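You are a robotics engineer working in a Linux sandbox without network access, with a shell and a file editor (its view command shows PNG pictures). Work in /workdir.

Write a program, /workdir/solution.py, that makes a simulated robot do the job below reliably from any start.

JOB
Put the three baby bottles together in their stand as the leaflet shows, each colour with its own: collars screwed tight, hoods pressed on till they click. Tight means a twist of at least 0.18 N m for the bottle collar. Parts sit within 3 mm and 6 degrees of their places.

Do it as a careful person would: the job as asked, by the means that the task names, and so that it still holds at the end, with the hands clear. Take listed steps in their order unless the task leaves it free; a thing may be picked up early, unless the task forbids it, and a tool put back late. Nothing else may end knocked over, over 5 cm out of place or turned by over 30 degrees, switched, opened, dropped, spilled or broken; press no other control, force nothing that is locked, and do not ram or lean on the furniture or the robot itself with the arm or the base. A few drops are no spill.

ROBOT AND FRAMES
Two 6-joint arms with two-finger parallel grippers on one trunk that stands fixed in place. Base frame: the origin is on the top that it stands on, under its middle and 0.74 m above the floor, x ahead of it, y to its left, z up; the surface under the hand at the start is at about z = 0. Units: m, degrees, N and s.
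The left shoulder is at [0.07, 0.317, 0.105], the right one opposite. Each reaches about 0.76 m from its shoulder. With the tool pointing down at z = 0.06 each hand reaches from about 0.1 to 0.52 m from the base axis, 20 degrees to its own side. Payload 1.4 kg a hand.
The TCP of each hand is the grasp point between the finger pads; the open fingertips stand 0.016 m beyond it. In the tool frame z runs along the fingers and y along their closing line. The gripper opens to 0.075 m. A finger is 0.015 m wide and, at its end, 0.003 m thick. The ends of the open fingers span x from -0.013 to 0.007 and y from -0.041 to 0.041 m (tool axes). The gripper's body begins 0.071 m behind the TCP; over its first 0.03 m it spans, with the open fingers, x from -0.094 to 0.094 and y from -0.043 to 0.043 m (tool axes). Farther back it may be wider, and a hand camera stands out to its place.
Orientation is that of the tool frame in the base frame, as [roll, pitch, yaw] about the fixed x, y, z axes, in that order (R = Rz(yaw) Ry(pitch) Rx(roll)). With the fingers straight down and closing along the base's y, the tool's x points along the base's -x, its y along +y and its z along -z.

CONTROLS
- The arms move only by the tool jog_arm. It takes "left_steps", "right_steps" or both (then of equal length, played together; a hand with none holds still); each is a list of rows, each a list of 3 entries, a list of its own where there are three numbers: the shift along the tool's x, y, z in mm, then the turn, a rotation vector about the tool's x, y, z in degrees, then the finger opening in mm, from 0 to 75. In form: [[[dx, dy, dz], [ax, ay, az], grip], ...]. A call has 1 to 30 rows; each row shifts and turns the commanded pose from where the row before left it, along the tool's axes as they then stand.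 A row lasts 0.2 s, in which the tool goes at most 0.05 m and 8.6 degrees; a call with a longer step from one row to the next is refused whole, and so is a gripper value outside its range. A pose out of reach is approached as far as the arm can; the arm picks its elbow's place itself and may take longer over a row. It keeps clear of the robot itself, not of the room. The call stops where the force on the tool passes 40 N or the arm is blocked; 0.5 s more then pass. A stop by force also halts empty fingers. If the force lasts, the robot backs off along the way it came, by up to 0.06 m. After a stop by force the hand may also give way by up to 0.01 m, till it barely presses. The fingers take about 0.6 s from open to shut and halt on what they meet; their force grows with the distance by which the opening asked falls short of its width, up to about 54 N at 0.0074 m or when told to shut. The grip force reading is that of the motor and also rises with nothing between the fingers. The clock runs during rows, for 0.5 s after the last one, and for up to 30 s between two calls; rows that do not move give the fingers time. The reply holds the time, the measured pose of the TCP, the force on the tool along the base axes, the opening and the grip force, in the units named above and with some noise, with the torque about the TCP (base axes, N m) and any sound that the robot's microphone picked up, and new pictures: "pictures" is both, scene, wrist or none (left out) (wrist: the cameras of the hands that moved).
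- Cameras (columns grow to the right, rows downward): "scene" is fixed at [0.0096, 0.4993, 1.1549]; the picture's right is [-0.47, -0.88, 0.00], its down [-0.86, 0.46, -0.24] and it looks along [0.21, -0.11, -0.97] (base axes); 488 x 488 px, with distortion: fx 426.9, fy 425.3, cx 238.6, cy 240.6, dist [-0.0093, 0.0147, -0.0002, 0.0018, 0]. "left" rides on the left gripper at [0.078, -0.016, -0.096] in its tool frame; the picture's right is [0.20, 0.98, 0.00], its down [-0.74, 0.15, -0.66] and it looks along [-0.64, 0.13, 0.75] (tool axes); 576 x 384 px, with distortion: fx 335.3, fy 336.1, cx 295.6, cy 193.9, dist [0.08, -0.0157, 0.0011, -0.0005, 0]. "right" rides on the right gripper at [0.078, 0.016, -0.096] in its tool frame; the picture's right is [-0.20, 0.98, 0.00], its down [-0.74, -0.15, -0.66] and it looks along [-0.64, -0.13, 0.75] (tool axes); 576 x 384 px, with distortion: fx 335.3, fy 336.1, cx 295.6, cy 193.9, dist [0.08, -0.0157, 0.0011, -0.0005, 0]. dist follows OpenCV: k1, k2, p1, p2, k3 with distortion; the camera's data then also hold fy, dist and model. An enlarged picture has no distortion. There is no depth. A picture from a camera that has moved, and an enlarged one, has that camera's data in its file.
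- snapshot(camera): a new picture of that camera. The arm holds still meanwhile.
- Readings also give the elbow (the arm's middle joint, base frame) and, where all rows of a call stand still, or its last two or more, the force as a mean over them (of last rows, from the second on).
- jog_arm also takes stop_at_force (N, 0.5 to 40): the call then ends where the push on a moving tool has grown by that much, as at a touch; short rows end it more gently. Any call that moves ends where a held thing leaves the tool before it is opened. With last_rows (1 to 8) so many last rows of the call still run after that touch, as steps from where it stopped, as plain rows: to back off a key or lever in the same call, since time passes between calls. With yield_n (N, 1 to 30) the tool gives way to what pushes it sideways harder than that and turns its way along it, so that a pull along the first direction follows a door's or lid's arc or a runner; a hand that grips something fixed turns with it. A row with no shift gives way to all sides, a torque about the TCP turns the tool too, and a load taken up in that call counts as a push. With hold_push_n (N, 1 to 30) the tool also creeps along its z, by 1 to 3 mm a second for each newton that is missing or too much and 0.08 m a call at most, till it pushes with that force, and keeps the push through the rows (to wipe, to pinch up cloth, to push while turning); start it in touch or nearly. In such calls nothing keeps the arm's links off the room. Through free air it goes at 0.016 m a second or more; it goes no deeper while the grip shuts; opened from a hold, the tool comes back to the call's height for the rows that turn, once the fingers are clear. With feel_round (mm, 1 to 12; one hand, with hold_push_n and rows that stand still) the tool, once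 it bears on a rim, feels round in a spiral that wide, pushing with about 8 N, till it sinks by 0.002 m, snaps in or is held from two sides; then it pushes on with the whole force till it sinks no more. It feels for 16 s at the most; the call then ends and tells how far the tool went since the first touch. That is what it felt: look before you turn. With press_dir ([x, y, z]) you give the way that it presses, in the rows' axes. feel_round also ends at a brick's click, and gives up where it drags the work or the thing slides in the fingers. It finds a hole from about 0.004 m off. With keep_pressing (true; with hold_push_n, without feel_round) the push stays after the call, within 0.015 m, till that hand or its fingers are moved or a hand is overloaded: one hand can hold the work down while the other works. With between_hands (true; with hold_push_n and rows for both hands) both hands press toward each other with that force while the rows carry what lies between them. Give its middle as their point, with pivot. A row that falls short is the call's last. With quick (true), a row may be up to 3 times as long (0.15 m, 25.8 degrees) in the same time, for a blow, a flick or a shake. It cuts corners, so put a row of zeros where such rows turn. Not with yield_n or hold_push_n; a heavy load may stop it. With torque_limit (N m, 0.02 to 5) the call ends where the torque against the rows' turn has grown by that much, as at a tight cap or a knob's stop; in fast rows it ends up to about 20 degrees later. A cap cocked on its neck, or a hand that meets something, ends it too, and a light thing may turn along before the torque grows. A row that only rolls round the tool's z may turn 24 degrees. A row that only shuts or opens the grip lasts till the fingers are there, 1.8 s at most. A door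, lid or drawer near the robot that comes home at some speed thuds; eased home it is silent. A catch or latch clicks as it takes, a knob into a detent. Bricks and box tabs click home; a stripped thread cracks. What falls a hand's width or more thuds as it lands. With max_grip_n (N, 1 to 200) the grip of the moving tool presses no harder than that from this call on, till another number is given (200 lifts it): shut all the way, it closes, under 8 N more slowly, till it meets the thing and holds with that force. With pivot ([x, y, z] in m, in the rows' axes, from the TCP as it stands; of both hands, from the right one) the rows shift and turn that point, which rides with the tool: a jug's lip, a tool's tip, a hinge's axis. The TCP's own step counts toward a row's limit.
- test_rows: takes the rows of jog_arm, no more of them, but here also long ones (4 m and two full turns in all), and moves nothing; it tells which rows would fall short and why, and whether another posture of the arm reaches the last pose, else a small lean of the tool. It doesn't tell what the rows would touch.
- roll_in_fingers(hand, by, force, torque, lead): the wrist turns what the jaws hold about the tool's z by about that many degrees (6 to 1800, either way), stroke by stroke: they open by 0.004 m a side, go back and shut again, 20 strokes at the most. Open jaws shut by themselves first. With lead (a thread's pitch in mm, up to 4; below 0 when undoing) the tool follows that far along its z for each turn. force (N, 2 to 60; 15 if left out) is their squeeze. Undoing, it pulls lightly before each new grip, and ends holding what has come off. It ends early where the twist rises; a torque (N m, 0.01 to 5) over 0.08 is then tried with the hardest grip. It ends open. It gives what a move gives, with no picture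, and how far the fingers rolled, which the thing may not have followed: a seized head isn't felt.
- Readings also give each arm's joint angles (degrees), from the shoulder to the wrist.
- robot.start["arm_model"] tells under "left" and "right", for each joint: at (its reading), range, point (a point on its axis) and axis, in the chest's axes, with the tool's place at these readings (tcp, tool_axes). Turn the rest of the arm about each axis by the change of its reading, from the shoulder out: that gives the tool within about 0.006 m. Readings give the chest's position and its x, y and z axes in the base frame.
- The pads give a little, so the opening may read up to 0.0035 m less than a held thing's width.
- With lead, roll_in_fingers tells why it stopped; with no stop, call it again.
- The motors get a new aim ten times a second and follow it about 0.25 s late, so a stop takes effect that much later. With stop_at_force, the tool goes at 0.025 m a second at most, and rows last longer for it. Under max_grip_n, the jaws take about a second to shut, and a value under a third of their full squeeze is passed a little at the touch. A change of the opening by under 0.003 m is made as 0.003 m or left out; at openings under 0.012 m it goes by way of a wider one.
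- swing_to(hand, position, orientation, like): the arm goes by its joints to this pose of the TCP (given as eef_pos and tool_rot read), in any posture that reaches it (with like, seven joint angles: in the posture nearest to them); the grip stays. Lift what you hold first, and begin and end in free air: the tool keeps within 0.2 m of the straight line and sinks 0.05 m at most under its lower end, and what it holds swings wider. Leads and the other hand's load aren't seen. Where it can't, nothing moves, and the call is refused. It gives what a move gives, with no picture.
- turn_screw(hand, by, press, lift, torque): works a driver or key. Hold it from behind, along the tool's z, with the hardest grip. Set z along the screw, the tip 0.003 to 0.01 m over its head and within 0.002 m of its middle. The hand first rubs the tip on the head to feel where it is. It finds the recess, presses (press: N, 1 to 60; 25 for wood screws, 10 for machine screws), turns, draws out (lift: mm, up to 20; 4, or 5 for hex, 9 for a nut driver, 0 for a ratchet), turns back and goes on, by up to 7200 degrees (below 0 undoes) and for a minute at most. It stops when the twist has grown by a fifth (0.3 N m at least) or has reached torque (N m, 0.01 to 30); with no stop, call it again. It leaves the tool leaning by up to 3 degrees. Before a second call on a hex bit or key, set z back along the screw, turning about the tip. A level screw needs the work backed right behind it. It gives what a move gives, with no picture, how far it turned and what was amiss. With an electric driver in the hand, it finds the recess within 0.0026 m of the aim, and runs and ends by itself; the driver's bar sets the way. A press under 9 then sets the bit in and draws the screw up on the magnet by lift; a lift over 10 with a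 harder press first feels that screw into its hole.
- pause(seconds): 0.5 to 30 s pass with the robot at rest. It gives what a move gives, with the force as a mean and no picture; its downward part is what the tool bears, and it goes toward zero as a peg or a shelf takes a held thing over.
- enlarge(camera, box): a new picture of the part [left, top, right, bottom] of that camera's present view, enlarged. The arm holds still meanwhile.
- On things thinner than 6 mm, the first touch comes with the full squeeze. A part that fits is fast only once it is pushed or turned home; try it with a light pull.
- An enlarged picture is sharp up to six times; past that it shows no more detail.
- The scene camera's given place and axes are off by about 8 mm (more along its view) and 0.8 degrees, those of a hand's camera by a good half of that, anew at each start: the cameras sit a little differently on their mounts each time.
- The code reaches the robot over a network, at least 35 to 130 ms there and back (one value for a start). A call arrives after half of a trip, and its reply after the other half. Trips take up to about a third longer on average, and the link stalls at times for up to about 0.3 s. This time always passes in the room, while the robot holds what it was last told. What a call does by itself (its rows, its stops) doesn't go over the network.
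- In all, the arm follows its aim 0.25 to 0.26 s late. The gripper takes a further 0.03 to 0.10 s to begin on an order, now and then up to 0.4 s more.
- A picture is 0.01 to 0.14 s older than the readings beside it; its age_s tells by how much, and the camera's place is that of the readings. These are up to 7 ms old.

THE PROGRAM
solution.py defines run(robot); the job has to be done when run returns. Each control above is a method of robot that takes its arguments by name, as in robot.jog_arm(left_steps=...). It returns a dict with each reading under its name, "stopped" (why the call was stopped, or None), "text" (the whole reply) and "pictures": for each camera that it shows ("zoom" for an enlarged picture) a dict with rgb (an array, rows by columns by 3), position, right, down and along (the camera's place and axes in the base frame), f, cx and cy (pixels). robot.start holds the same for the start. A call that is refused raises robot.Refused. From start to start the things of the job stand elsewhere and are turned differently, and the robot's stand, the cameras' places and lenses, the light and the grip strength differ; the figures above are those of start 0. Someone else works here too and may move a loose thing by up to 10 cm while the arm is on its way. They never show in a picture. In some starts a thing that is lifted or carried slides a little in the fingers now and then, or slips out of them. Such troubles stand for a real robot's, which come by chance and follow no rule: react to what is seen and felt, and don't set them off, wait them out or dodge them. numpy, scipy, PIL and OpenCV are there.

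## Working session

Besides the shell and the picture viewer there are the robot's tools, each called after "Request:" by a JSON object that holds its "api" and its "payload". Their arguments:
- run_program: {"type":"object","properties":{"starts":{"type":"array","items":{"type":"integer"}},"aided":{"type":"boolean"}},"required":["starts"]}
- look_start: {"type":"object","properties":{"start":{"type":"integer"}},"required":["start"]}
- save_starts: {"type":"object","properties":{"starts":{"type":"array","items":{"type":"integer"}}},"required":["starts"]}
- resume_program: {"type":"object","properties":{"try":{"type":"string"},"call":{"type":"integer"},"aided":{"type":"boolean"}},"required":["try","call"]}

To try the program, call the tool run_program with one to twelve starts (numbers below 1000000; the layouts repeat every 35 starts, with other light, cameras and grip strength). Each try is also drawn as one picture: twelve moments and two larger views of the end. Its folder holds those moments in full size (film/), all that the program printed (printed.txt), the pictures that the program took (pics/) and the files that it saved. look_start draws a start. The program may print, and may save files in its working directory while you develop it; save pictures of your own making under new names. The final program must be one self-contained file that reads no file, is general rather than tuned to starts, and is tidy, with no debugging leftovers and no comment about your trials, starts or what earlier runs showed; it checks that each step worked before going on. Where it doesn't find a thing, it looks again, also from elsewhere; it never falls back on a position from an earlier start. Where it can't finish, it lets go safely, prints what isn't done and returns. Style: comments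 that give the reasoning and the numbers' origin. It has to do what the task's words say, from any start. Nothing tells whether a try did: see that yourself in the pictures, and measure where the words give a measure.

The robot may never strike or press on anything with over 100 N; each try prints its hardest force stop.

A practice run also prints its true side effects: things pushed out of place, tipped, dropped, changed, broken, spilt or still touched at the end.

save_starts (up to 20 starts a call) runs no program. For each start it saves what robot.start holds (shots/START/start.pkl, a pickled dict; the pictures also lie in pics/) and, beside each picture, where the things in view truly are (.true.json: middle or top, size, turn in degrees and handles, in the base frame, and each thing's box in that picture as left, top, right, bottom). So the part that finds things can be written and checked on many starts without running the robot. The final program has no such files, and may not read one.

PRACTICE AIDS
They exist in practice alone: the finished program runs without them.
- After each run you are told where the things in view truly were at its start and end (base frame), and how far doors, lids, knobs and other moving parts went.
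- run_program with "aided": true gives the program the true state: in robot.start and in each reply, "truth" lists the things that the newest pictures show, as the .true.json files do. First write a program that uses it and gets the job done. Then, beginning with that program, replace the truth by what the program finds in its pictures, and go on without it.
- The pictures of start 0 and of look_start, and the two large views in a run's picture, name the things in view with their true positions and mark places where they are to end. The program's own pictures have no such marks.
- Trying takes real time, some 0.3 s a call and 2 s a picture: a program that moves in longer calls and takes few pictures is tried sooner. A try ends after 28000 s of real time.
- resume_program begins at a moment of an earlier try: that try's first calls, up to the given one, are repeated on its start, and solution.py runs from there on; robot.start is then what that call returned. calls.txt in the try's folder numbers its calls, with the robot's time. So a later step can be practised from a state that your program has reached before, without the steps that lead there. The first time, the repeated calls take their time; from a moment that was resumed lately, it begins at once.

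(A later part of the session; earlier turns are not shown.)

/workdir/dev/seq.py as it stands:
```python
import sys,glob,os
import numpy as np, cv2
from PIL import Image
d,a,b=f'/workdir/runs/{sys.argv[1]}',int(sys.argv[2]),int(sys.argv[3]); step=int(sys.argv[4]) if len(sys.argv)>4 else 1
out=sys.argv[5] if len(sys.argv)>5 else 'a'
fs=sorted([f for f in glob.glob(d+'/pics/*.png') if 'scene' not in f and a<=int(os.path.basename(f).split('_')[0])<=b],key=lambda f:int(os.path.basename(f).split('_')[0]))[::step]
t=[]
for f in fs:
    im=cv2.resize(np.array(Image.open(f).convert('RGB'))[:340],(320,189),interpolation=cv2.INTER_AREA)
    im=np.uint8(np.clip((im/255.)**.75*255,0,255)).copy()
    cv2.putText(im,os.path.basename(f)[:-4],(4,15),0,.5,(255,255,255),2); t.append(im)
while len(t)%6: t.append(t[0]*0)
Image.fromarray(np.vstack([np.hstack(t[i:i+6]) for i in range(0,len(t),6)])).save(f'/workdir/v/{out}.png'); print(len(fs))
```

Request:
{"api": "run_program", "payload": {"starts": [2012,2013,2014,2015,2016,2017,2018,2019,2020,2021,2022,2023]}}

```text
start 2012: the program ran to its end; ended at 1398 s after 809 calls; force stops 0; side effects: none; picture: runs/038_start2012/film.png
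truly, at the start (base frame, m): bottle stand middle [0.347, 0.172, 0.016], turned -180.0 degrees; baby bottle middle [0.441, 0.477, 0.063], turned -100.0 degrees; bottle vent middle [0.311, 0.438, 0.02], turned -98.0 degrees; bottle teat middle [0.158, 0.409, 0.019], turned 33.0 degrees; baby bottle middle [0.622, 0.484, 0.026], turned -82.0 degrees; bottle vent middle [0.447, 0.301, 0.02], turned -41.0 degrees; bottle teat middle [0.324, 0.335, 0.027], turned 77.0 degrees; baby bottle middle [0.292, 0.585, 0.026], turned 6.0 degrees; bottle vent middle [0.454, 0.374, 0.02], turned 20.0 degrees; bottle teat middle [0.527, 0.295, 0.027], turned -19.0 degrees; bottle collar middle [0.529, -0.218, 0.022], turned 62.0 degrees; teat hood middle [0.388, -0.333, 0.032], turned -35.0 degrees; bottle collar middle [0.297, -0.204, 0.022], turned 25.0 degrees; teat hood middle [0.477, -0.332, 0.032], turned -19.0 degrees; teat hood middle [0.222, -0.345, 0.029], turned 142.0 degrees; drying board middle [0.383, -0.245, 0.004], turned -91.0 degrees
truly, at the end (base frame, m): bottle stand middle [0.348, 0.171, 0.016], turned -180.0 degrees; baby bottle middle [0.436, 0.172, 0.064], turned -169.0 degrees; baby bottle middle [0.348, 0.171, 0.064], turned -163.0 degrees; baby bottle middle [0.26, 0.17, 0.064], turned -114.0 degrees; bottle collar middle [0.436, 0.172, 0.12], turned 0.0 degrees; teat hood middle [0.436, 0.172, 0.15], turned 27.0 degrees; bottle collar middle [0.348, 0.171, 0.12], turned -79.0 degrees; teat hood middle [0.348, 0.171, 0.15], turned 62.0 degrees; bottle collar middle [0.26, 0.17, 0.12], turned 78.0 degrees; teat hood middle [0.26, 0.17, 0.15], turned -52.0 degrees; drip dish middle [0.095, 0.765, 0.023], turned -90.0 degrees; wooden knob middle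 [0.008, 0.765, 0.028], turned -90.0 degrees; drying board middle [0.375, 0.385, 0.022], turned -90.0 degrees; drying board middle [0.055, 0.81, 0.004], turned -90.0 degrees; drying board middle [0.383, -0.245, 0.004], turned -91.0 degrees; yellow towel middle [0.284, 0.796, 0.015], its own corners [[0.179, 0.669, 0.001], [0.37, 0.678, 0.002], [0.381, 0.919, 0.001], [0.188, 0.913, 0.001]], 33% lying open
pink bottle placed
green bottle placed
yellow bottle placed
blue vent placed
blue vent placed
blue vent placed
beige teat placed
beige teat placed
beige teat placed
green collar placed
yellow collar placed
pink collar placed
green collar tight
pink collar tight
yellow collar tight
green hood placed
yellow hood placed
pink hood placed
green hood clicked
pink hood clicked
yellow hood clicked
green bottle done
pink bottle done
yellow bottle done

start 2013: the program ran to its end; ended at 1395 s after 759 calls; force stops 0; side effects: none; picture: runs/038_start2013/film.png
truly, at the start (base frame, m): bottle stand middle [0.332, 0.06, 0.016], turned 25.0 degrees; baby bottle middle [0.382, 0.411, 0.063], turned -49.0 degrees; bottle vent middle [0.225, 0.262, 0.012], turned -117.0 degrees; bottle teat middle [0.205, 0.403, 0.024], turned 92.0 degrees; baby bottle middle [0.373, 0.592, 0.026], turned 1.0 degrees; bottle vent middle [0.432, 0.275, 0.016], turned -1.0 degrees; bottle teat middle [0.333, 0.325, 0.027], turned 1.0 degrees; baby bottle middle [0.287, 0.468, 0.063], turned -80.0 degrees; bottle vent middle [0.504, 0.436, 0.02], turned -170.0 degrees; bottle teat middle [0.491, 0.255, 0.023], turned 149.0 degrees; bottle collar middle [0.476, -0.246, 0.022], turned -62.0 degrees; teat hood middle [0.392, -0.384, 0.029], turned 12.0 degrees;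 bottle collar middle [0.229, -0.214, 0.022], turned 160.0 degrees; teat hood middle [0.478, -0.329, 0.032], turned 98.0 degrees; bottle collar middle [0.37, -0.166, 0.022], turned -94.0 degrees; teat hood middle [0.284, -0.338, 0.032], turned 46.0 degrees
truly, at the end (base frame, m): bottle stand middle [0.333, 0.06, 0.016], turned 25.0 degrees; baby bottle middle [0.253, 0.022, 0.064], turned -93.0 degrees; baby bottle middle [0.333, 0.061, 0.064], turned 1.0 degrees; baby bottle middle [0.413, 0.098, 0.064], turned -166.0 degrees; bottle collar middle [0.253, 0.022, 0.12], turned -170.0 degrees; teat hood middle [0.253, 0.022, 0.15], turned 161.0 degrees; bottle collar middle [0.333, 0.061, 0.12], turned 52.0 degrees; teat hood middle [0.333, 0.061, 0.15], turned 155.0 degrees; bottle collar middle [0.413, 0.098, 0.12], turned -158.0 degrees; teat hood middle [0.413, 0.098, 0.15], turned -159.0 degrees; drying board middle [0.363, 0.387, 0.022], turned -91.0 degrees; drip dish middle [0.095, 0.765, 0.023], turned -90.0 degrees; drying board middle [0.362, -0.253, 0.004], turned -88.0 degrees; drying board middle [0.055, 0.81, 0.004], turned -90.0 degrees; yellow towel middle [0.284, 0.796, 0.015], its own corners [[0.179, 0.669, 0.001], [0.37, 0.678, 0.002], [0.381, 0.919, 0.001], [0.188, 0.913, 0.001]], 33% lying open
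pink bottle placed
yellow bottle placed
green bottle placed
blue vent placed
blue vent placed
blue vent placed
beige teat placed
beige teat placed
beige teat placed
green collar placed
pink collar placed
yellow collar placed
green collar tight
pink collar tight
yellow collar tight
green hood placed
pink hood placed
yellow hood placed
green hood clicked
pink hood clicked
yellow hood clicked
green bottle done
pink bottle done
yellow bottle done

start 2014: the program ran to its end; ended at 1429 s after 806 calls; force stops 0; side effects: none; picture: runs/038_start2014/film.png
truly, at the start (base frame, m): bottle stand middle [0.385, 0.194, 0.016], turned -165.0 degrees; baby bottle middle [0.623, 0.512, 0.026], turned -85.0 degrees; bottle vent middle [0.261, 0.625, 0.017], turned -30.0 degrees; bottle teat middle [0.198, 0.384, 0.023], turned 119.0 degrees; baby bottle middle [0.477, 0.599, 0.063], turned 157.0 degrees; bottle vent middle [0.336, 0.483, 0.02], turned 168.0 degrees; bottle teat middle [0.427, 0.404, 0.027], turned -70.0 degrees; baby bottle middle [0.12, 0.523, 0.026], turned -100.0 degrees; bottle vent middle [0.335, 0.438, 0.02], turned -89.0 degrees; bottle teat middle [0.509, 0.391, 0.027], turned 171.0 degrees; bottle collar middle [0.443, -0.111, 0.022], turned 137.0 degrees; teat hood middle [0.327, -0.211, 0.032], turned -62.0 degrees; bottle collar middle [0.228, -0.271, 0.02], turned -111.0 degrees; teat hood middle [0.516, -0.216, 0.032], turned -177.0 degrees; bottle collar middle [0.439, -0.27, 0.02], turned 39.0 degrees; teat hood middle [0.228, -0.178, 0.032], turned -25.0 degrees
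truly, at the end (base frame, m): bottle stand middle [0.385, 0.194, 0.016], turned -165.0 degrees; baby bottle middle [0.47, 0.217, 0.064], turned 54.0 degrees; bottle vent middle [0.386, 0.194, 0.09], turned 27.0 degrees; baby bottle middle [0.386, 0.194, 0.064], turned 124.0 degrees; baby bottle middle [0.301, 0.171, 0.064], turned -11.0 degrees; bottle collar middle [0.47, 0.217, 0.12], turned -1.0 degrees; teat hood middle [0.47, 0.217, 0.15], turned -21.0 degrees; bottle collar middle [0.386, 0.194, 0.12], turned -177.0 degrees; teat hood middle [0.386, 0.194, 0.15], turned -143.0 degrees; bottle collar middle [0.301, 0.171, 0.12], turned 7.0 degrees; teat hood middle [0.301, 0.171, 0.15], turned 20.0 degrees; drying board middle [0.375, 0.485, 0.022], turned -90.0 degrees; drip dish middle [0.095, 0.865, 0.023], turned -90.0 degrees; wooden knob middle [0.008, 0.865, 0.028], turned -90.0 degrees
green bottle placed
yellow bottle placed
pink bottle placed
blue vent placed
yellow bottle placed
pink bottle placed
blue vent placed
blue vent placed
beige teat placed
beige teat placed
beige teat placed
green collar placed
trouble: the pink collar is no longer where it was
yellow collar placed
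pink collar placed
trouble: the green collar does not get tight
pink collar tight
yellow collar tight
green collar tight
green hood placed
pink hood placed
yellow hood placed
green hood clicked
pink hood clicked
yellow hood clicked
green bottle done
pink bottle done
yellow bottle done

start 2015: the program ran to its end; ended at 1375 s after 801 calls; force stops 0; side effects: none; picture: runs/038_start2015/film.png
truly, at the start (base frame, m): bottle stand middle [0.367, 0.23, 0.016], turned 109.0 degrees; baby bottle middle [0.254, 0.621, 0.063], turned -112.0 degrees; bottle vent middle [0.173, 0.495, 0.02], turned -118.0 degrees; bottle teat middle [0.069, 0.473, 0.019], turned 159.0 degrees; baby bottle middle [0.349, 0.637, 0.063], turned 124.0 degrees; bottle vent middle [0.399, 0.425, 0.016], turned 156.0 degrees; bottle teat middle [0.301, 0.406, 0.024], turned 3.0 degrees; baby bottle middle [0.024, 0.625, 0.026], turned -94.0 degrees; bottle vent middle [0.394, 0.54, 0.02], turned -115.0 degrees; bottle collar middle [0.382, -0.095, 0.022], turned 122.0 degrees; teat hood middle [0.355, -0.184, 0.032], turned -76.0 degrees; bottle collar middle [0.082, -0.094, 0.018], turned -43.0 degrees; teat hood middle [0.284, 0.031, 0.032], turned 168.0 degrees; bottle collar middle [0.268, -0.057, 0.022], turned 135.0 degrees; teat hood middle [0.172, -0.075, 0.032], turned -125.0 degrees; leaflet middle [0.565, 0.22, 0.133], turned -90.0 degrees
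truly, at the end (base frame, m): bottle stand middle [0.367, 0.23, 0.016], turned 109.0 degrees; baby bottle middle [0.397, 0.147, 0.064], turned 147.0 degrees; baby bottle middle [0.368, 0.23, 0.064], turned 42.0 degrees; baby bottle middle [0.339, 0.312, 0.064], turned 97.0 degrees; bottle collar middle [0.397, 0.147, 0.12], turned 39.0 degrees; teat hood middle [0.397, 0.147, 0.15], turned -58.0 degrees; bottle collar middle [0.368, 0.23, 0.12], turned -79.0 degrees; teat hood middle [0.368, 0.23, 0.15], turned -150.0 degrees; bottle collar middle [0.339, 0.312, 0.12], turned 108.0 degrees; teat hood middle [0.339, 0.312, 0.15], turned -41.0 degrees; drying board middle [0.277, 0.537, 0.022], turned -90.0 degrees
green bottle placed
pink bottle placed
yellow bottle placed
blue vent placed
blue vent placed
blue vent placed
trouble: the left arm was stopped in row 5 (left hand): the held thing left the tool; the commanded pose is now the measured one
trouble: the grip on the beige teat failed at 9 mm
beige teat placed
beige teat placed
beige teat placed
pink collar placed
yellow collar placed
green collar placed
green collar tight
pink collar tight
yellow collar tight
green hood placed
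pink hood placed
yellow hood placed
green hood clicked
pink hood clicked
yellow hood clicked
green bottle done
pink bottle done
yellow bottle done

start 2016: the program ran to its end; ended at 1192 s after 728 calls; force stops 0; side effects: none; picture: runs/038_start2016/film.png
truly, at the start (base frame, m): bottle stand middle [0.328, 0.212, 0.016], turned 166.0 degrees; baby bottle middle [0.364, 0.651, 0.063], turned 75.0 degrees; bottle vent middle [0.131, 0.619, 0.012], turned 69.0 degrees; bottle teat middle [0.12, 0.458, 0.019], turned 168.0 degrees; baby bottle middle [0.448, 0.697, 0.063], turned -167.0 degrees; bottle vent middle [0.312, 0.476, 0.017], turned -180.0 degrees; bottle teat middle [0.388, 0.451, 0.019], turned -127.0 degrees; baby bottle middle [0.177, 0.669, 0.063], turned 76.0 degrees; bottle vent middle [0.345, 0.711, 0.016], turned -126.0 degrees; bottle teat middle [0.284, 0.58, 0.027], turned -142.0 degrees; bottle collar middle [0.473, 0.032, 0.02], turned 85.0 degrees; teat hood middle [0.28, -0.176, 0.03], turned -144.0 degrees; bottle collar middle [0.162, 0.031, 0.022], turned -167.0 degrees; teat hood middle [0.427, -0.122, 0.032], turned 127.0 degrees; bottle collar middle [0.316, 0.042, 0.022], turned 143.0 degrees; teat hood middle [0.148, -0.124, 0.029], turned 24.0 degrees
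truly, at the end (base frame, m): bottle stand middle [0.329, 0.212, 0.016], turned 166.0 degrees; baby bottle middle [0.415, 0.191, 0.064], turned 4.0 degrees; baby bottle middle [0.329, 0.212, 0.064], turned 135.0 degrees; baby bottle middle [0.244, 0.233, 0.064], turned -8.0 degrees; bottle collar middle [0.415, 0.191, 0.12], turned -40.0 degrees; teat hood middle [0.415, 0.191, 0.15], turned -59.0 degrees; bottle collar middle [0.329, 0.212, 0.12], turned 144.0 degrees; teat hood middle [0.329, 0.212, 0.15], turned 149.0 degrees; bottle collar middle [0.244, 0.233, 0.12], turned 53.0 degrees; teat hood middle [0.244, 0.233, 0.15], turned 165.0 degrees; drying board middle [0.335, 0.59, 0.022], turned -88.0 degrees
green bottle placed
pink bottle placed
yellow bottle placed
blue vent placed
blue vent placed
blue vent placed
beige teat placed
beige teat placed
beige teat placed
green collar placed
pink collar placed
yellow collar placed
green collar tight
pink collar tight
yellow collar tight
green hood placed
pink hood placed
yellow hood placed
green hood clicked
pink hood clicked
yellow hood clicked
green bottle done
pink bottle done
yellow bottle done

start 2017: the program ran to its end; ended at 1293 s after 733 calls; force stops 0; side effects: none; picture: runs/038_start2017/film.png
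truly, at the start (base frame, m): bottle stand middle [0.321, 0.164, 0.016], turned -140.0 degrees; baby bottle middle [0.325, 0.55, 0.063], turned -90.0 degrees; bottle vent middle [0.061, 0.587, 0.012], turned -23.0 degrees; bottle teat middle [0.254, 0.537, 0.027], turned 132.0 degrees; baby bottle middle [0.451, 0.392, 0.063], turned 135.0 degrees; bottle vent middle [0.37, 0.459, 0.02], turned -143.0 degrees; bottle teat middle [0.437, 0.574, 0.027], turned 78.0 degrees; baby bottle middle [0.092, 0.455, 0.055], turned -28.0 degrees; bottle vent middle [0.299, 0.372, 0.016], turned 132.0 degrees; bottle teat middle [0.339, 0.622, 0.023], turned -141.0 degrees; bottle collar middle [0.393, -0.261, 0.022], turned 83.0 degrees; teat hood middle [0.492, -0.143, 0.03], turned 65.0 degrees; bottle collar middle [0.154, -0.111, 0.02], turned 135.0 degrees; teat hood middle [0.396, -0.165, 0.032], turned -150.0 degrees; teat hood middle [0.211, -0.234, 0.032], turned 55.0 degrees; drying board middle [0.322, -0.15, 0.004], turned -87.0 degrees
truly, at the end (base frame, m): bottle stand middle [0.321, 0.164, 0.016], turned -140.0 degrees; baby bottle middle [0.389, 0.22, 0.064], turned -165.0 degrees; bottle vent middle [0.389, 0.22, 0.09], turned 124.0 degrees; baby bottle middle [0.322, 0.163, 0.064], turned 79.0 degrees; baby bottle middle [0.254, 0.107, 0.064], turned 93.0 degrees; bottle vent middle [0.321, 0.163, 0.09], turned 7.0 degrees; bottle collar middle [0.389, 0.221, 0.12], turned -24.0 degrees; teat hood middle [0.389, 0.221, 0.15], turned 59.0 degrees; bottle collar middle [0.322, 0.163, 0.12], turned 179.0 degrees; teat hood middle [0.322, 0.163, 0.15], turned -127.0 degrees; bottle collar middle [0.254, 0.107, 0.12], turned -30.0 degrees; teat hood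 middle [0.254, 0.107, 0.15], turned 89.0 degrees; drying board middle [0.325, 0.485, 0.022], turned -90.0 degrees; drip dish middle [0.045, 0.865, 0.023], turned -90.0 degrees; drying board middle [0.322, -0.151, 0.004], turned -88.0 degrees
green bottle placed
pink bottle placed
yellow bottle placed
blue vent placed
blue vent placed
blue vent placed
beige teat placed
beige teat placed
beige teat placed
green collar placed
pink collar placed
yellow collar placed
green collar tight
pink collar tight
yellow collar tight
green hood placed
yellow hood placed
pink hood placed
green hood clicked
pink hood clicked
yellow hood clicked
green bottle done
pink bottle done
yellow bottle done

start 2018: the program ran to its end; ended at 1363 s after 777 calls; force stops 0; side effects: none; picture: runs/038_start2018/film.png
truly, at the start (base frame, m): bottle stand middle [0.375, 0.157, 0.016], turned 94.0 degrees; baby bottle middle [0.366, 0.688, 0.026], turned -177.0 degrees; bottle vent middle [0.211, 0.423, 0.016], turned -133.0 degrees; bottle teat middle [0.228, 0.375, 0.027], turned -179.0 degrees; baby bottle middle [0.363, 0.518, 0.063], turned -77.0 degrees; bottle vent middle [0.49, 0.622, 0.017], turned -52.0 degrees; bottle teat middle [0.433, 0.368, 0.027], turned 59.0 degrees; baby bottle middle [0.139, 0.5, 0.026], turned 98.0 degrees; bottle vent middle [0.493, 0.478, 0.02], turned -139.0 degrees; bottle collar middle [0.49, -0.027, 0.02], turned -180.0 degrees; teat hood middle [0.508, -0.266, 0.028], turned -95.0 degrees; bottle collar middle [0.231, -0.128, 0.022], turned -172.0 degrees; teat hood middle [0.426, -0.164, 0.032], turned -15.0 degrees; bottle collar middle [0.349, -0.067, 0.022], turned 12.0 degrees; teat hood middle [0.204, -0.224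, 0.032], turned 150.0 degrees; drying board middle [0.355, -0.138, 0.004], turned -98.0 degrees
truly, at the end (base frame, m): bottle stand middle [0.376, 0.157, 0.016], turned 94.0 degrees; baby bottle middle [0.383, 0.069, 0.064], turned 172.0 degrees; bottle vent middle [0.383, 0.07, 0.09], turned 27.0 degrees; baby bottle middle [0.376, 0.157, 0.064], turned -158.0 degrees; bottle vent middle [0.376, 0.157, 0.09], turned 105.0 degrees; baby bottle middle [0.37, 0.244, 0.064], turned 117.0 degrees; bottle vent middle [0.37, 0.244, 0.09], turned -23.0 degrees; bottle collar middle [0.383, 0.069, 0.12], turned 59.0 degrees; teat hood middle [0.383, 0.069, 0.15], turned -18.0 degrees; bottle collar middle [0.376, 0.157, 0.12], turned 119.0 degrees; teat hood middle [0.376, 0.157, 0.15], turned 13.0 degrees; bottle collar middle [0.37, 0.244, 0.12], turned -88.0 degrees; teat hood middle [0.37, 0.244, 0.15], turned -145.0 degrees; drying board middle [0.375, 0.485, 0.022], turned -90.0 degrees; drip dish middle [0.095, 0.865, 0.023], turned -90.0 degrees; wooden knob middle [0.008, 0.865, 0.028], turned -90.0 degrees
green bottle placed
yellow bottle placed
pink bottle placed
blue vent placed
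blue vent placed
blue vent placed
beige teat placed
beige teat placed
beige teat placed
green collar placed
pink collar placed
yellow collar placed
green collar tight
pink collar tight
yellow collar tight
green hood placed
pink hood placed
yellow hood placed
green hood clicked
pink hood clicked
yellow hood clicked
green bottle done
pink bottle done
yellow bottle done

start 2019: the program ran to its end; ended at 1305 s after 736 calls; force stops 0; side effects: none; picture: runs/038_start2019/film.png
truly, at the start (base frame, m): bottle stand middle [0.296, 0.119, 0.016], turned 29.0 degrees; baby bottle middle [0.504, 0.516, 0.063], turned 127.0 degrees; bottle vent middle [0.196, 0.483, 0.016], turned -98.0 degrees; bottle teat middle [0.213, 0.362, 0.027], turned 5.0 degrees; baby bottle middle [0.329, 0.44, 0.063], turned -8.0 degrees; bottle vent middle [0.391, 0.613, 0.017], turned 9.0 degrees; bottle teat middle [0.365, 0.359, 0.027], turned -167.0 degrees; baby bottle middle [0.279, 0.523, 0.063], turned -172.0 degrees; bottle vent middle [0.488, 0.668, 0.012], turned -165.0 degrees; bottle teat middle [0.402, 0.45, 0.027], turned 19.0 degrees; bottle collar middle [0.509, -0.039, 0.022], turned 23.0 degrees; teat hood middle [0.373, -0.232, 0.032], turned 12.0 degrees; bottle collar middle [0.167, -0.197, 0.014], turned 133.0 degrees; teat hood middle [0.514, -0.265, 0.03], turned 175.0 degrees; bottle collar middle [0.426, -0.086, 0.022], turned 177.0 degrees; teat hood middle [0.309, -0.116, 0.032], turned 161.0 degrees
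truly, at the end (base frame, m): bottle stand middle [0.298, 0.119, 0.016], turned 29.0 degrees; baby bottle middle [0.221, 0.076, 0.064], turned 16.0 degrees; baby bottle middle [0.298, 0.119, 0.064], turned -97.0 degrees; baby bottle middle [0.376, 0.162, 0.064], turned 96.0 degrees; bottle collar middle [0.221, 0.076, 0.12], turned -64.0 degrees; teat hood middle [0.221, 0.076, 0.15], turned 60.0 degrees; bottle collar middle [0.298, 0.119, 0.12], turned 96.0 degrees; teat hood middle [0.298, 0.119, 0.15], turned -76.0 degrees; bottle collar middle [0.376, 0.162, 0.12], turned 91.0 degrees; teat hood middle [0.376, 0.162, 0.15], turned -146.0 degrees; drying board middle [0.361, 0.471, 0.022], turned -84.0 degrees; drip dish middle [0.095, 0.865, 0.023], turned -90.0 degrees; wooden knob middle [0.008, 0.865, 0.028], turned -90.0 degrees
green bottle placed
pink bottle placed
yellow bottle placed
blue vent placed
blue vent placed
blue vent placed
beige teat placed
beige teat placed
beige teat placed
green collar placed
pink collar placed
yellow collar placed
green collar tight
pink collar tight
yellow collar tight
green hood placed
pink hood placed
yellow hood placed
green hood clicked
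pink hood clicked
yellow hood clicked
green bottle done
pink bottle done
yellow bottle done

start 2020: the program ran to its end; ended at 1295 s after 718 calls; force stops 0; side effects: none; picture: runs/038_start2020/film.png
truly, at the start (base frame, m): bottle stand middle [0.32, -0.088, 0.016], turned 27.0 degrees; baby bottle middle [0.329, 0.348, 0.063], turned 82.0 degrees; bottle vent middle [0.166, 0.093, 0.012], turned 142.0 degrees; bottle teat middle [0.016, 0.124, 0.019], turned 136.0 degrees; baby bottle middle [0.352, 0.179, 0.063], turned -123.0 degrees; bottle vent middle [0.505, 0.337, 0.017], turned -83.0 degrees; bottle teat middle [0.261, 0.208, 0.027], turned -75.0 degrees; baby bottle middle [0.234, 0.325, 0.063], turned -173.0 degrees; bottle vent middle [0.452, 0.145, 0.019], turned -3.0 degrees; bottle teat middle [0.495, 0.215, 0.024], turned 119.0 degrees; bottle collar middle [0.386, -0.53, 0.019], turned 43.0 degrees; teat hood middle [0.268, -0.382, 0.032], turned -97.0 degrees; bottle collar middle [0.254, -0.47, 0.022], turned 159.0 degrees; teat hood middle [0.453, -0.392, 0.032], turned 70.0 degrees; bottle collar middle [0.341, -0.269, 0.02], turned -127.0 degrees; teat hood middle [0.098, -0.489, 0.024], turned 9.0 degrees
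truly, at the end (base frame, m): bottle stand middle [0.321, -0.089, 0.016], turned 27.0 degrees; baby bottle middle [0.242, -0.128, 0.064], turned -92.0 degrees; bottle teat middle [0.399, -0.049, 0.146], turned 126.0 degrees; baby bottle middle [0.321, -0.088, 0.064], turned 179.0 degrees; bottle vent middle [0.399, -0.049, 0.09], turned -40.0 degrees; bottle teat middle [0.321, -0.088, 0.146], turned -179.0 degrees; baby bottle middle [0.4, -0.049, 0.064], turned 80.0 degrees; bottle vent middle [0.321, -0.088, 0.09], turned 8.0 degrees; bottle collar middle [0.242, -0.128, 0.12], turned 59.0 degrees; teat hood middle [0.242, -0.128, 0.15], turned -114.0 degrees; bottle collar middle [0.321, -0.088, 0.12], turned 43.0 degrees; teat hood middle [0.321, -0.088, 0.15], turned 121.0 degrees; bottle collar middle [0.4, -0.049, 0.12], turned 74.0 degrees; teat hood middle [0.4, -0.049, 0.15], turned 48.0 degrees; drip dish middle [0.045, 0.615, 0.023], turned -90.0 degrees; wooden knob middle [-0.042, 0.615, 0.028], turned -90.0 degrees
green bottle placed
pink bottle placed
yellow bottle placed
blue vent placed
blue vent placed
blue vent placed
beige teat placed
beige teat placed
beige teat placed
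green collar placed
pink collar placed
yellow collar placed
green collar tight
pink collar tight
yellow collar tight
green hood placed
pink hood placed
yellow hood placed
green hood clicked
pink hood clicked
yellow hood clicked
green bottle done
pink bottle done
yellow bottle done

start 2021: the program ran to its end; ended at 2001 s after 1071 calls; force stops 0; side effects: none; picture: runs/038_start2021/film.png
truly, at the start (base frame, m): bottle stand middle [0.328, -0.014, 0.016], turned 39.0 degrees; baby bottle middle [0.352, 0.487, 0.026], turned 2.0 degrees; bottle vent middle [0.196, 0.304, 0.012], turned 176.0 degrees; bottle teat middle [0.094, 0.151, 0.019], turned -35.0 degrees; baby bottle middle [0.438, 0.361, 0.063], turned 122.0 degrees; bottle vent middle [0.352, 0.251, 0.02], turned -141.0 degrees; bottle teat middle [0.53, 0.175, 0.027], turned -167.0 degrees; baby bottle middle [0.266, 0.48, 0.026], turned -2.0 degrees; bottle vent middle [0.523, 0.287, 0.016], turned 81.0 degrees; bottle teat middle [0.458, 0.205, 0.027], turned 54.0 degrees; bottle collar middle [0.543, -0.348, 0.022], turned 179.0 degrees; teat hood middle [0.404, -0.315, 0.032], turned -123.0 degrees; bottle collar middle [0.239, -0.24, 0.019], turned 85.0 degrees; teat hood middle [0.326, -0.396, 0.032], turned 111.0 degrees; bottle collar middle [0.439, -0.238, 0.019], turned 173.0 degrees; teat hood middle [0.212, -0.363, 0.029], turned -101.0 degrees
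truly, at the end (base frame, m): bottle stand middle [0.329, -0.014, 0.016], turned 39.0 degrees; baby bottle middle [0.262, -0.069, 0.064], turned 148.0 degrees; bottle vent middle [0.398, 0.042, 0.09], turned 31.0 degrees; bottle teat middle [0.262, -0.068, 0.146], turned -66.0 degrees; baby bottle middle [0.33, -0.014, 0.064], turned 55.0 degrees; baby bottle middle [0.398, 0.042, 0.064], turned 104.0 degrees; bottle vent middle [0.262, -0.068, 0.09], turned 21.0 degrees; bottle collar middle [0.262, -0.069, 0.12], turned 128.0 degrees; teat hood middle [0.262, -0.069, 0.15], turned -69.0 degrees; bottle collar middle [0.33, -0.014, 0.12], turned -4.0 degrees; teat hood middle [0.33, -0.014, 0.15], turned 174.0 degrees; bottle collar middle [0.398, 0.042, 0.12], turned 0.0 degrees; teat hood middle [0.398, 0.042, 0.15], turned -116.0 degrees; drip dish middle [0.095, 0.665, 0.023], turned -90.0 degrees; wooden knob middle [0.008, 0.665, 0.028], turned -90.0 degrees; drying board middle [0.055, 0.71, 0.004], turned -90.0 degrees
green bottle placed
pink bottle placed
yellow bottle placed
blue vent placed
yellow bottle placed
blue vent placed
blue vent placed
beige teat placed
trouble: the right arm was stopped in row 3 (right hand): the held thing left the tool; the commanded pose is now the measured one
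beige teat placed
trouble: the left arm was out of reach
trouble: the left arm was out of reach
trouble: the left arm was out of reach
trouble: the left arm was out of reach
trouble: the left arm was out of reach
trouble: the left arm was out of reach
trouble: the left arm was out of reach
green collar placed
yellow collar placed
green collar tight
yellow collar tight
trouble: the green hood is no longer where it was
green hood placed
yellow hood placed
green hood clicked
yellow hood clicked
trouble: the right arm was out of reach
trouble: the right arm was out of reach
trouble: the left arm was out of reach
trouble: the right arm was out of reach
trouble: the left arm was out of reach
trouble: the right arm was out of reach
trouble: the left arm was out of reach
trouble: the left arm was out of reach
trouble: the right arm was out of reach
trouble: the right arm was out of reach
beige teat placed
pink collar placed
pink collar tight
pink hood placed
pink hood clicked
green bottle done
pink bottle done
yellow bottle done

start 2022: the program ran to its end; ended at 1563 s after 868 calls; force stops 0; side effects: none; picture: runs/038_start2022/film.png
truly, at the start (base frame, m): bottle stand middle [0.326, -0.14, 0.016], turned -20.0 degrees; baby bottle middle [0.359, 0.272, 0.063], turned 83.0 degrees; bottle vent middle [0.2, 0.074, 0.017], turned 90.0 degrees; bottle teat middle [0.159, 0.133, 0.019], turned -99.0 degrees; bottle vent middle [0.388, 0.146, 0.02], turned -86.0 degrees; bottle teat middle [0.5, 0.316, 0.023], turned 94.0 degrees; baby bottle middle [0.226, 0.138, 0.063], turned 173.0 degrees; bottle vent middle [0.464, 0.191, 0.02], turned -51.0 degrees; bottle collar middle [0.453, -0.431, 0.022], turned -48.0 degrees; teat hood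 middle [0.429, -0.539, 0.032], turned 47.0 degrees; bottle collar middle [0.282, -0.337, 0.022], turned -62.0 degrees; teat hood middle [0.551, -0.557, 0.028], turned 27.0 degrees; bottle collar middle [0.372, -0.331, 0.02], turned 117.0 degrees; teat hood middle [0.148, -0.443, 0.024], turned 106.0 degrees; drying board middle [0.379, 0.186, 0.022], turned -92.0 degrees; drying board middle [0.374, -0.459, 0.004], turned -92.0 degrees
truly, at the end (base frame, m): bottle stand middle [0.326, -0.14, 0.016], turned -20.0 degrees; baby bottle middle [0.243, -0.111, 0.064], turned -6.0 degrees; baby bottle middle [0.326, -0.14, 0.064], turned 17.0 degrees; bottle teat middle [0.408, -0.169, 0.146], turned -31.0 degrees; baby bottle middle [0.409, -0.169, 0.064], turned 114.0 degrees; bottle collar middle [0.243, -0.111, 0.12], turned -89.0 degrees; teat hood middle [0.243, -0.111, 0.15], turned 123.0 degrees; bottle collar middle [0.326, -0.14, 0.12], turned 92.0 degrees; teat hood middle [0.326, -0.14, 0.15], turned 63.0 degrees; teat hood middle [0.409, -0.169, 0.15], turned 94.0 degrees; drip dish middle [0.095, 0.565, 0.023], turned -90.0 degrees; wooden knob middle [0.008, 0.565, 0.028], turned -90.0 degrees; drying board middle [0.055, 0.61, 0.004], turned -90.0 degrees; drip grid middle [0.095, 0.662, 0.017], turned -90.0 degrees; yellow towel middle [0.284, 0.596, 0.015], its own corners [[0.179, 0.469, 0.001], [0.37, 0.478, 0.002], [0.381, 0.719, 0.001], [0.188, 0.713, 0.001]], 33% lying open; brush head middle [0.008, 0.662, 0.029], turned -90.0 degrees
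pink bottle placed
yellow bottle placed
green bottle placed
blue vent placed
blue vent placed
trouble: the right arm was out of reach
trouble: the right arm was out of reach
trouble: the right arm was out of reach
trouble: the right arm was out of reach
blue vent placed
beige teat placed
beige teat placed
beige teat placed
green collar placed
pink collar placed
yellow collar placed
green collar tight
pink collar tight
yellow collar tight
trouble: the green hood is no longer where it was
pink hood placed
yellow hood placed
green hood placed
green hood clicked
pink hood clicked
yellow hood clicked
green bottle done
pink bottle done
yellow bottle done

start 2023: the program ran to its end; ended at 1386 s after 765 calls; force stops 0; side effects: none; picture: runs/038_start2023/film.png
truly, at the start (base frame, m): bottle stand middle [0.279, 0.203, 0.016], turned -174.0 degrees; baby bottle middle [0.25, 0.711, 0.063], turned 0.0 degrees; bottle vent middle [0.064, 0.676, 0.012], turned 92.0 degrees; bottle teat middle [0.134, 0.564, 0.027], turned -35.0 degrees; baby bottle middle [0.368, 0.7, 0.063], turned 17.0 degrees; bottle vent middle [0.227, 0.582, 0.02], turned 145.0 degrees; bottle teat middle [0.448, 0.532, 0.019], turned -101.0 degrees; baby bottle middle [0.15, 0.642, 0.063], turned -13.0 degrees; bottle vent middle [0.206, 0.477, 0.016], turned 90.0 degrees; bottle teat middle [0.325, 0.493, 0.027], turned 151.0 degrees; bottle collar middle [0.293, 0.083, 0.019], turned -130.0 degrees; teat hood middle [0.284, -0.144, 0.032], turned 56.0 degrees; bottle collar middle [0.139, -0.176, 0.022], turned 12.0 degrees; teat hood middle [0.409, -0.109, 0.032], turned 50.0 degrees; teat hood middle [0.105, -0.059, 0.032], turned -165.0 degrees; leaflet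 middle [0.565, 0.25, 0.133], turned -88.0 degrees
truly, at the end (base frame, m): bottle stand middle [0.279, 0.203, 0.016], turned -174.0 degrees; baby bottle middle [0.368, 0.212, 0.064], turned -112.0 degrees; baby bottle middle [0.279, 0.203, 0.064], turned 123.0 degrees; bottle vent middle [0.279, 0.203, 0.09], turned -148.0 degrees; baby bottle middle [0.193, 0.195, 0.064], turned 136.0 degrees; bottle vent middle [0.368, 0.212, 0.09], turned -9.0 degrees; bottle collar middle [0.368, 0.212, 0.12], turned 56.0 degrees; teat hood middle [0.368, 0.212, 0.15], turned 102.0 degrees; bottle collar middle [0.279, 0.203, 0.12], turned 152.0 degrees; teat hood middle [0.279, 0.203, 0.15], turned 70.0 degrees; bottle collar middle [0.193, 0.195, 0.12], turned -16.0 degrees; teat hood middle [0.193, 0.195, 0.15], turned 136.0 degrees; drying board middle [0.264, 0.593, 0.022], turned -95.0 degrees
green bottle placed
pink bottle placed
yellow bottle placed
blue vent placed
blue vent placed
blue vent placed
beige teat placed
beige teat placed
beige teat placed
trouble: the left arm was out of reach
trouble: the pink collar is no longer where it was
yellow collar placed
trouble: the left arm was out of reach
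pink collar placed
green collar placed
green collar tight
pink collar tight
yellow collar tight
green hood placed
pink hood placed
yellow hood placed
green hood clicked
pink hood clicked
yellow hood clicked
green bottle done
pink bottle done
yellow bottle done
```

```bash
cd /workdir; cp solution.py old/solution_run038.py; cp -r src old/src_run038; python3 dev/seq.py 038_start2021 440 600 2 a; python3 dev/seq.py 038_start2021 830 1000 2 b; cat dev/exp/guard.py | head -40; ls dev/*.py | tr '\n' ' '
```

```text
16
18
def run(robot):
    import pickle,time
    arms=[Arm(robot,s) for s in SIDES]
    for arm in arms:
        (p, R), pitch_axis = arm.pose(), chain(0, arm.posture())[1][1]
        arm.slide(p + (.2 - p[2]) * UP, turn(rad(-22) * pitch_axis) @ R, .03)
        arm.follow([PARKED[arm.side]])
    arm=arms[0]; rng=np.random.default_rng(1); out=[]
    home=rad([0,-25,105,70,0,0]); arm.follow([home])
    t0=time.time()
    while len(out)<900 and time.time()-t0<500:
        q=rng.uniform(rad([-150,-50,60,-20,-80,-115]),rad([110,70,172,86,80,115]))
        p,R=forward(BASE['left'],q); b=hand_balls('left',.05); h=p+b[:,:3]@R.T; l=link_balls(BASE['left'],q)
        if h[:,2].min()<0 or l[2:,2].min()<.04: continue
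        allp=np.r_[h,l[6:]]
        near=min(norm(allp[:,:2],axis=1).min()-.05,norm(allp-[.06,.3,.06],axis=1).min())
        if near>.13: continue
        op=rng.choice([10.,75.])
        way=arm.aim+np.linspace(0,1,31)[:,None]**.6*(q-arm.aim)
        P,RR=forward(0,way); back=RR[:-1].swapaxes(1,2)
        rows=[[s.tolist(),a.tolist(),float(op)] for s,a in zip(1000*apply(back,np.diff(P,axis=0)),deg(turn_of(back@RR[1:])))]
        try: d=robot.robot.test_rows(left_steps=rows); txt=d['text']
        except Exception as e: txt='EXC '+repr(e)
        out.append((way,op,txt))
        if len(out)<4: print(txt[:700])
    pickle.dump(out,open('guard.pkl','wb')); print(len(out),time.time()-t0)
dev/S.py dev/aims.py dev/audit.py dev/base.py dev/cache.py dev/cl.py dev/ed.py dev/ends.py dev/err.py dev/fing.py dev/hello.py dev/kin0.py dev/lk.py dev/mk.py dev/mont.py dev/moved.py dev/msgs.py dev/ov.py dev/plan.py dev/plan2.py dev/plan3.py dev/prof.py dev/reach.py dev/replay.py dev/sees.py dev/seq.py dev/stiff.py dev/stops.py dev/sv.py dev/t.py dev/t2.py dev/tb.py dev/tb_make.py dev/tb_show.py dev/teat_make.py dev/teat_show.py dev/teat_test.py dev/truths.py dev/tx.py dev/vis0.py dev/wrap.py dev/xp.py 
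```

View /workdir/v/a.png

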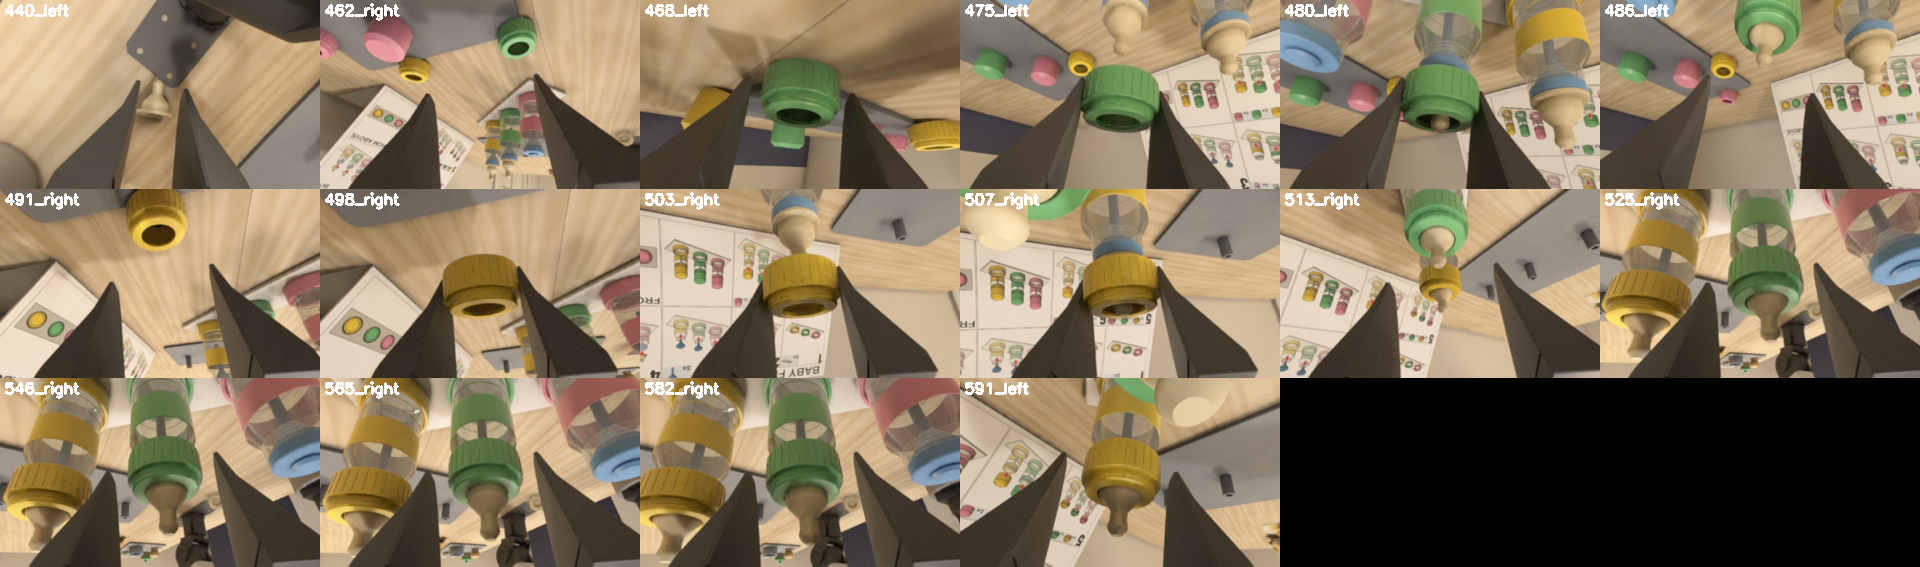

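```bash
cd /workdir && cmp solution.py old/solution_run038.py && echo same && wc -l solution.py && ls && ls runs 2>/dev/null | tail -30
```

```text
same
2157 solution.py
dev
old
pics
runs
shots
solution.py
src
start0
v
038_start2023
cache17.pkl
st_a.pkl
st_b.pkl
st_c.pkl
st_d.pkl
st_e.pkl
st_f.pkl
st_g.pkl
st_h.pkl
st_i.pkl
st_j.pkl
st_k.pkl
st_l.pkl
st_m.pkl
st_n.pkl
st_o0.pkl
st_o1.pkl
st_o2.pkl
st_o3.pkl
st_p0.pkl
st_p1.pkl
st_p2.pkl
st_p3.pkl
st_q.pkl
st_r.pkl
st_s.pkl
st_t.pkl
st_u.pkl
tb.pkl
```

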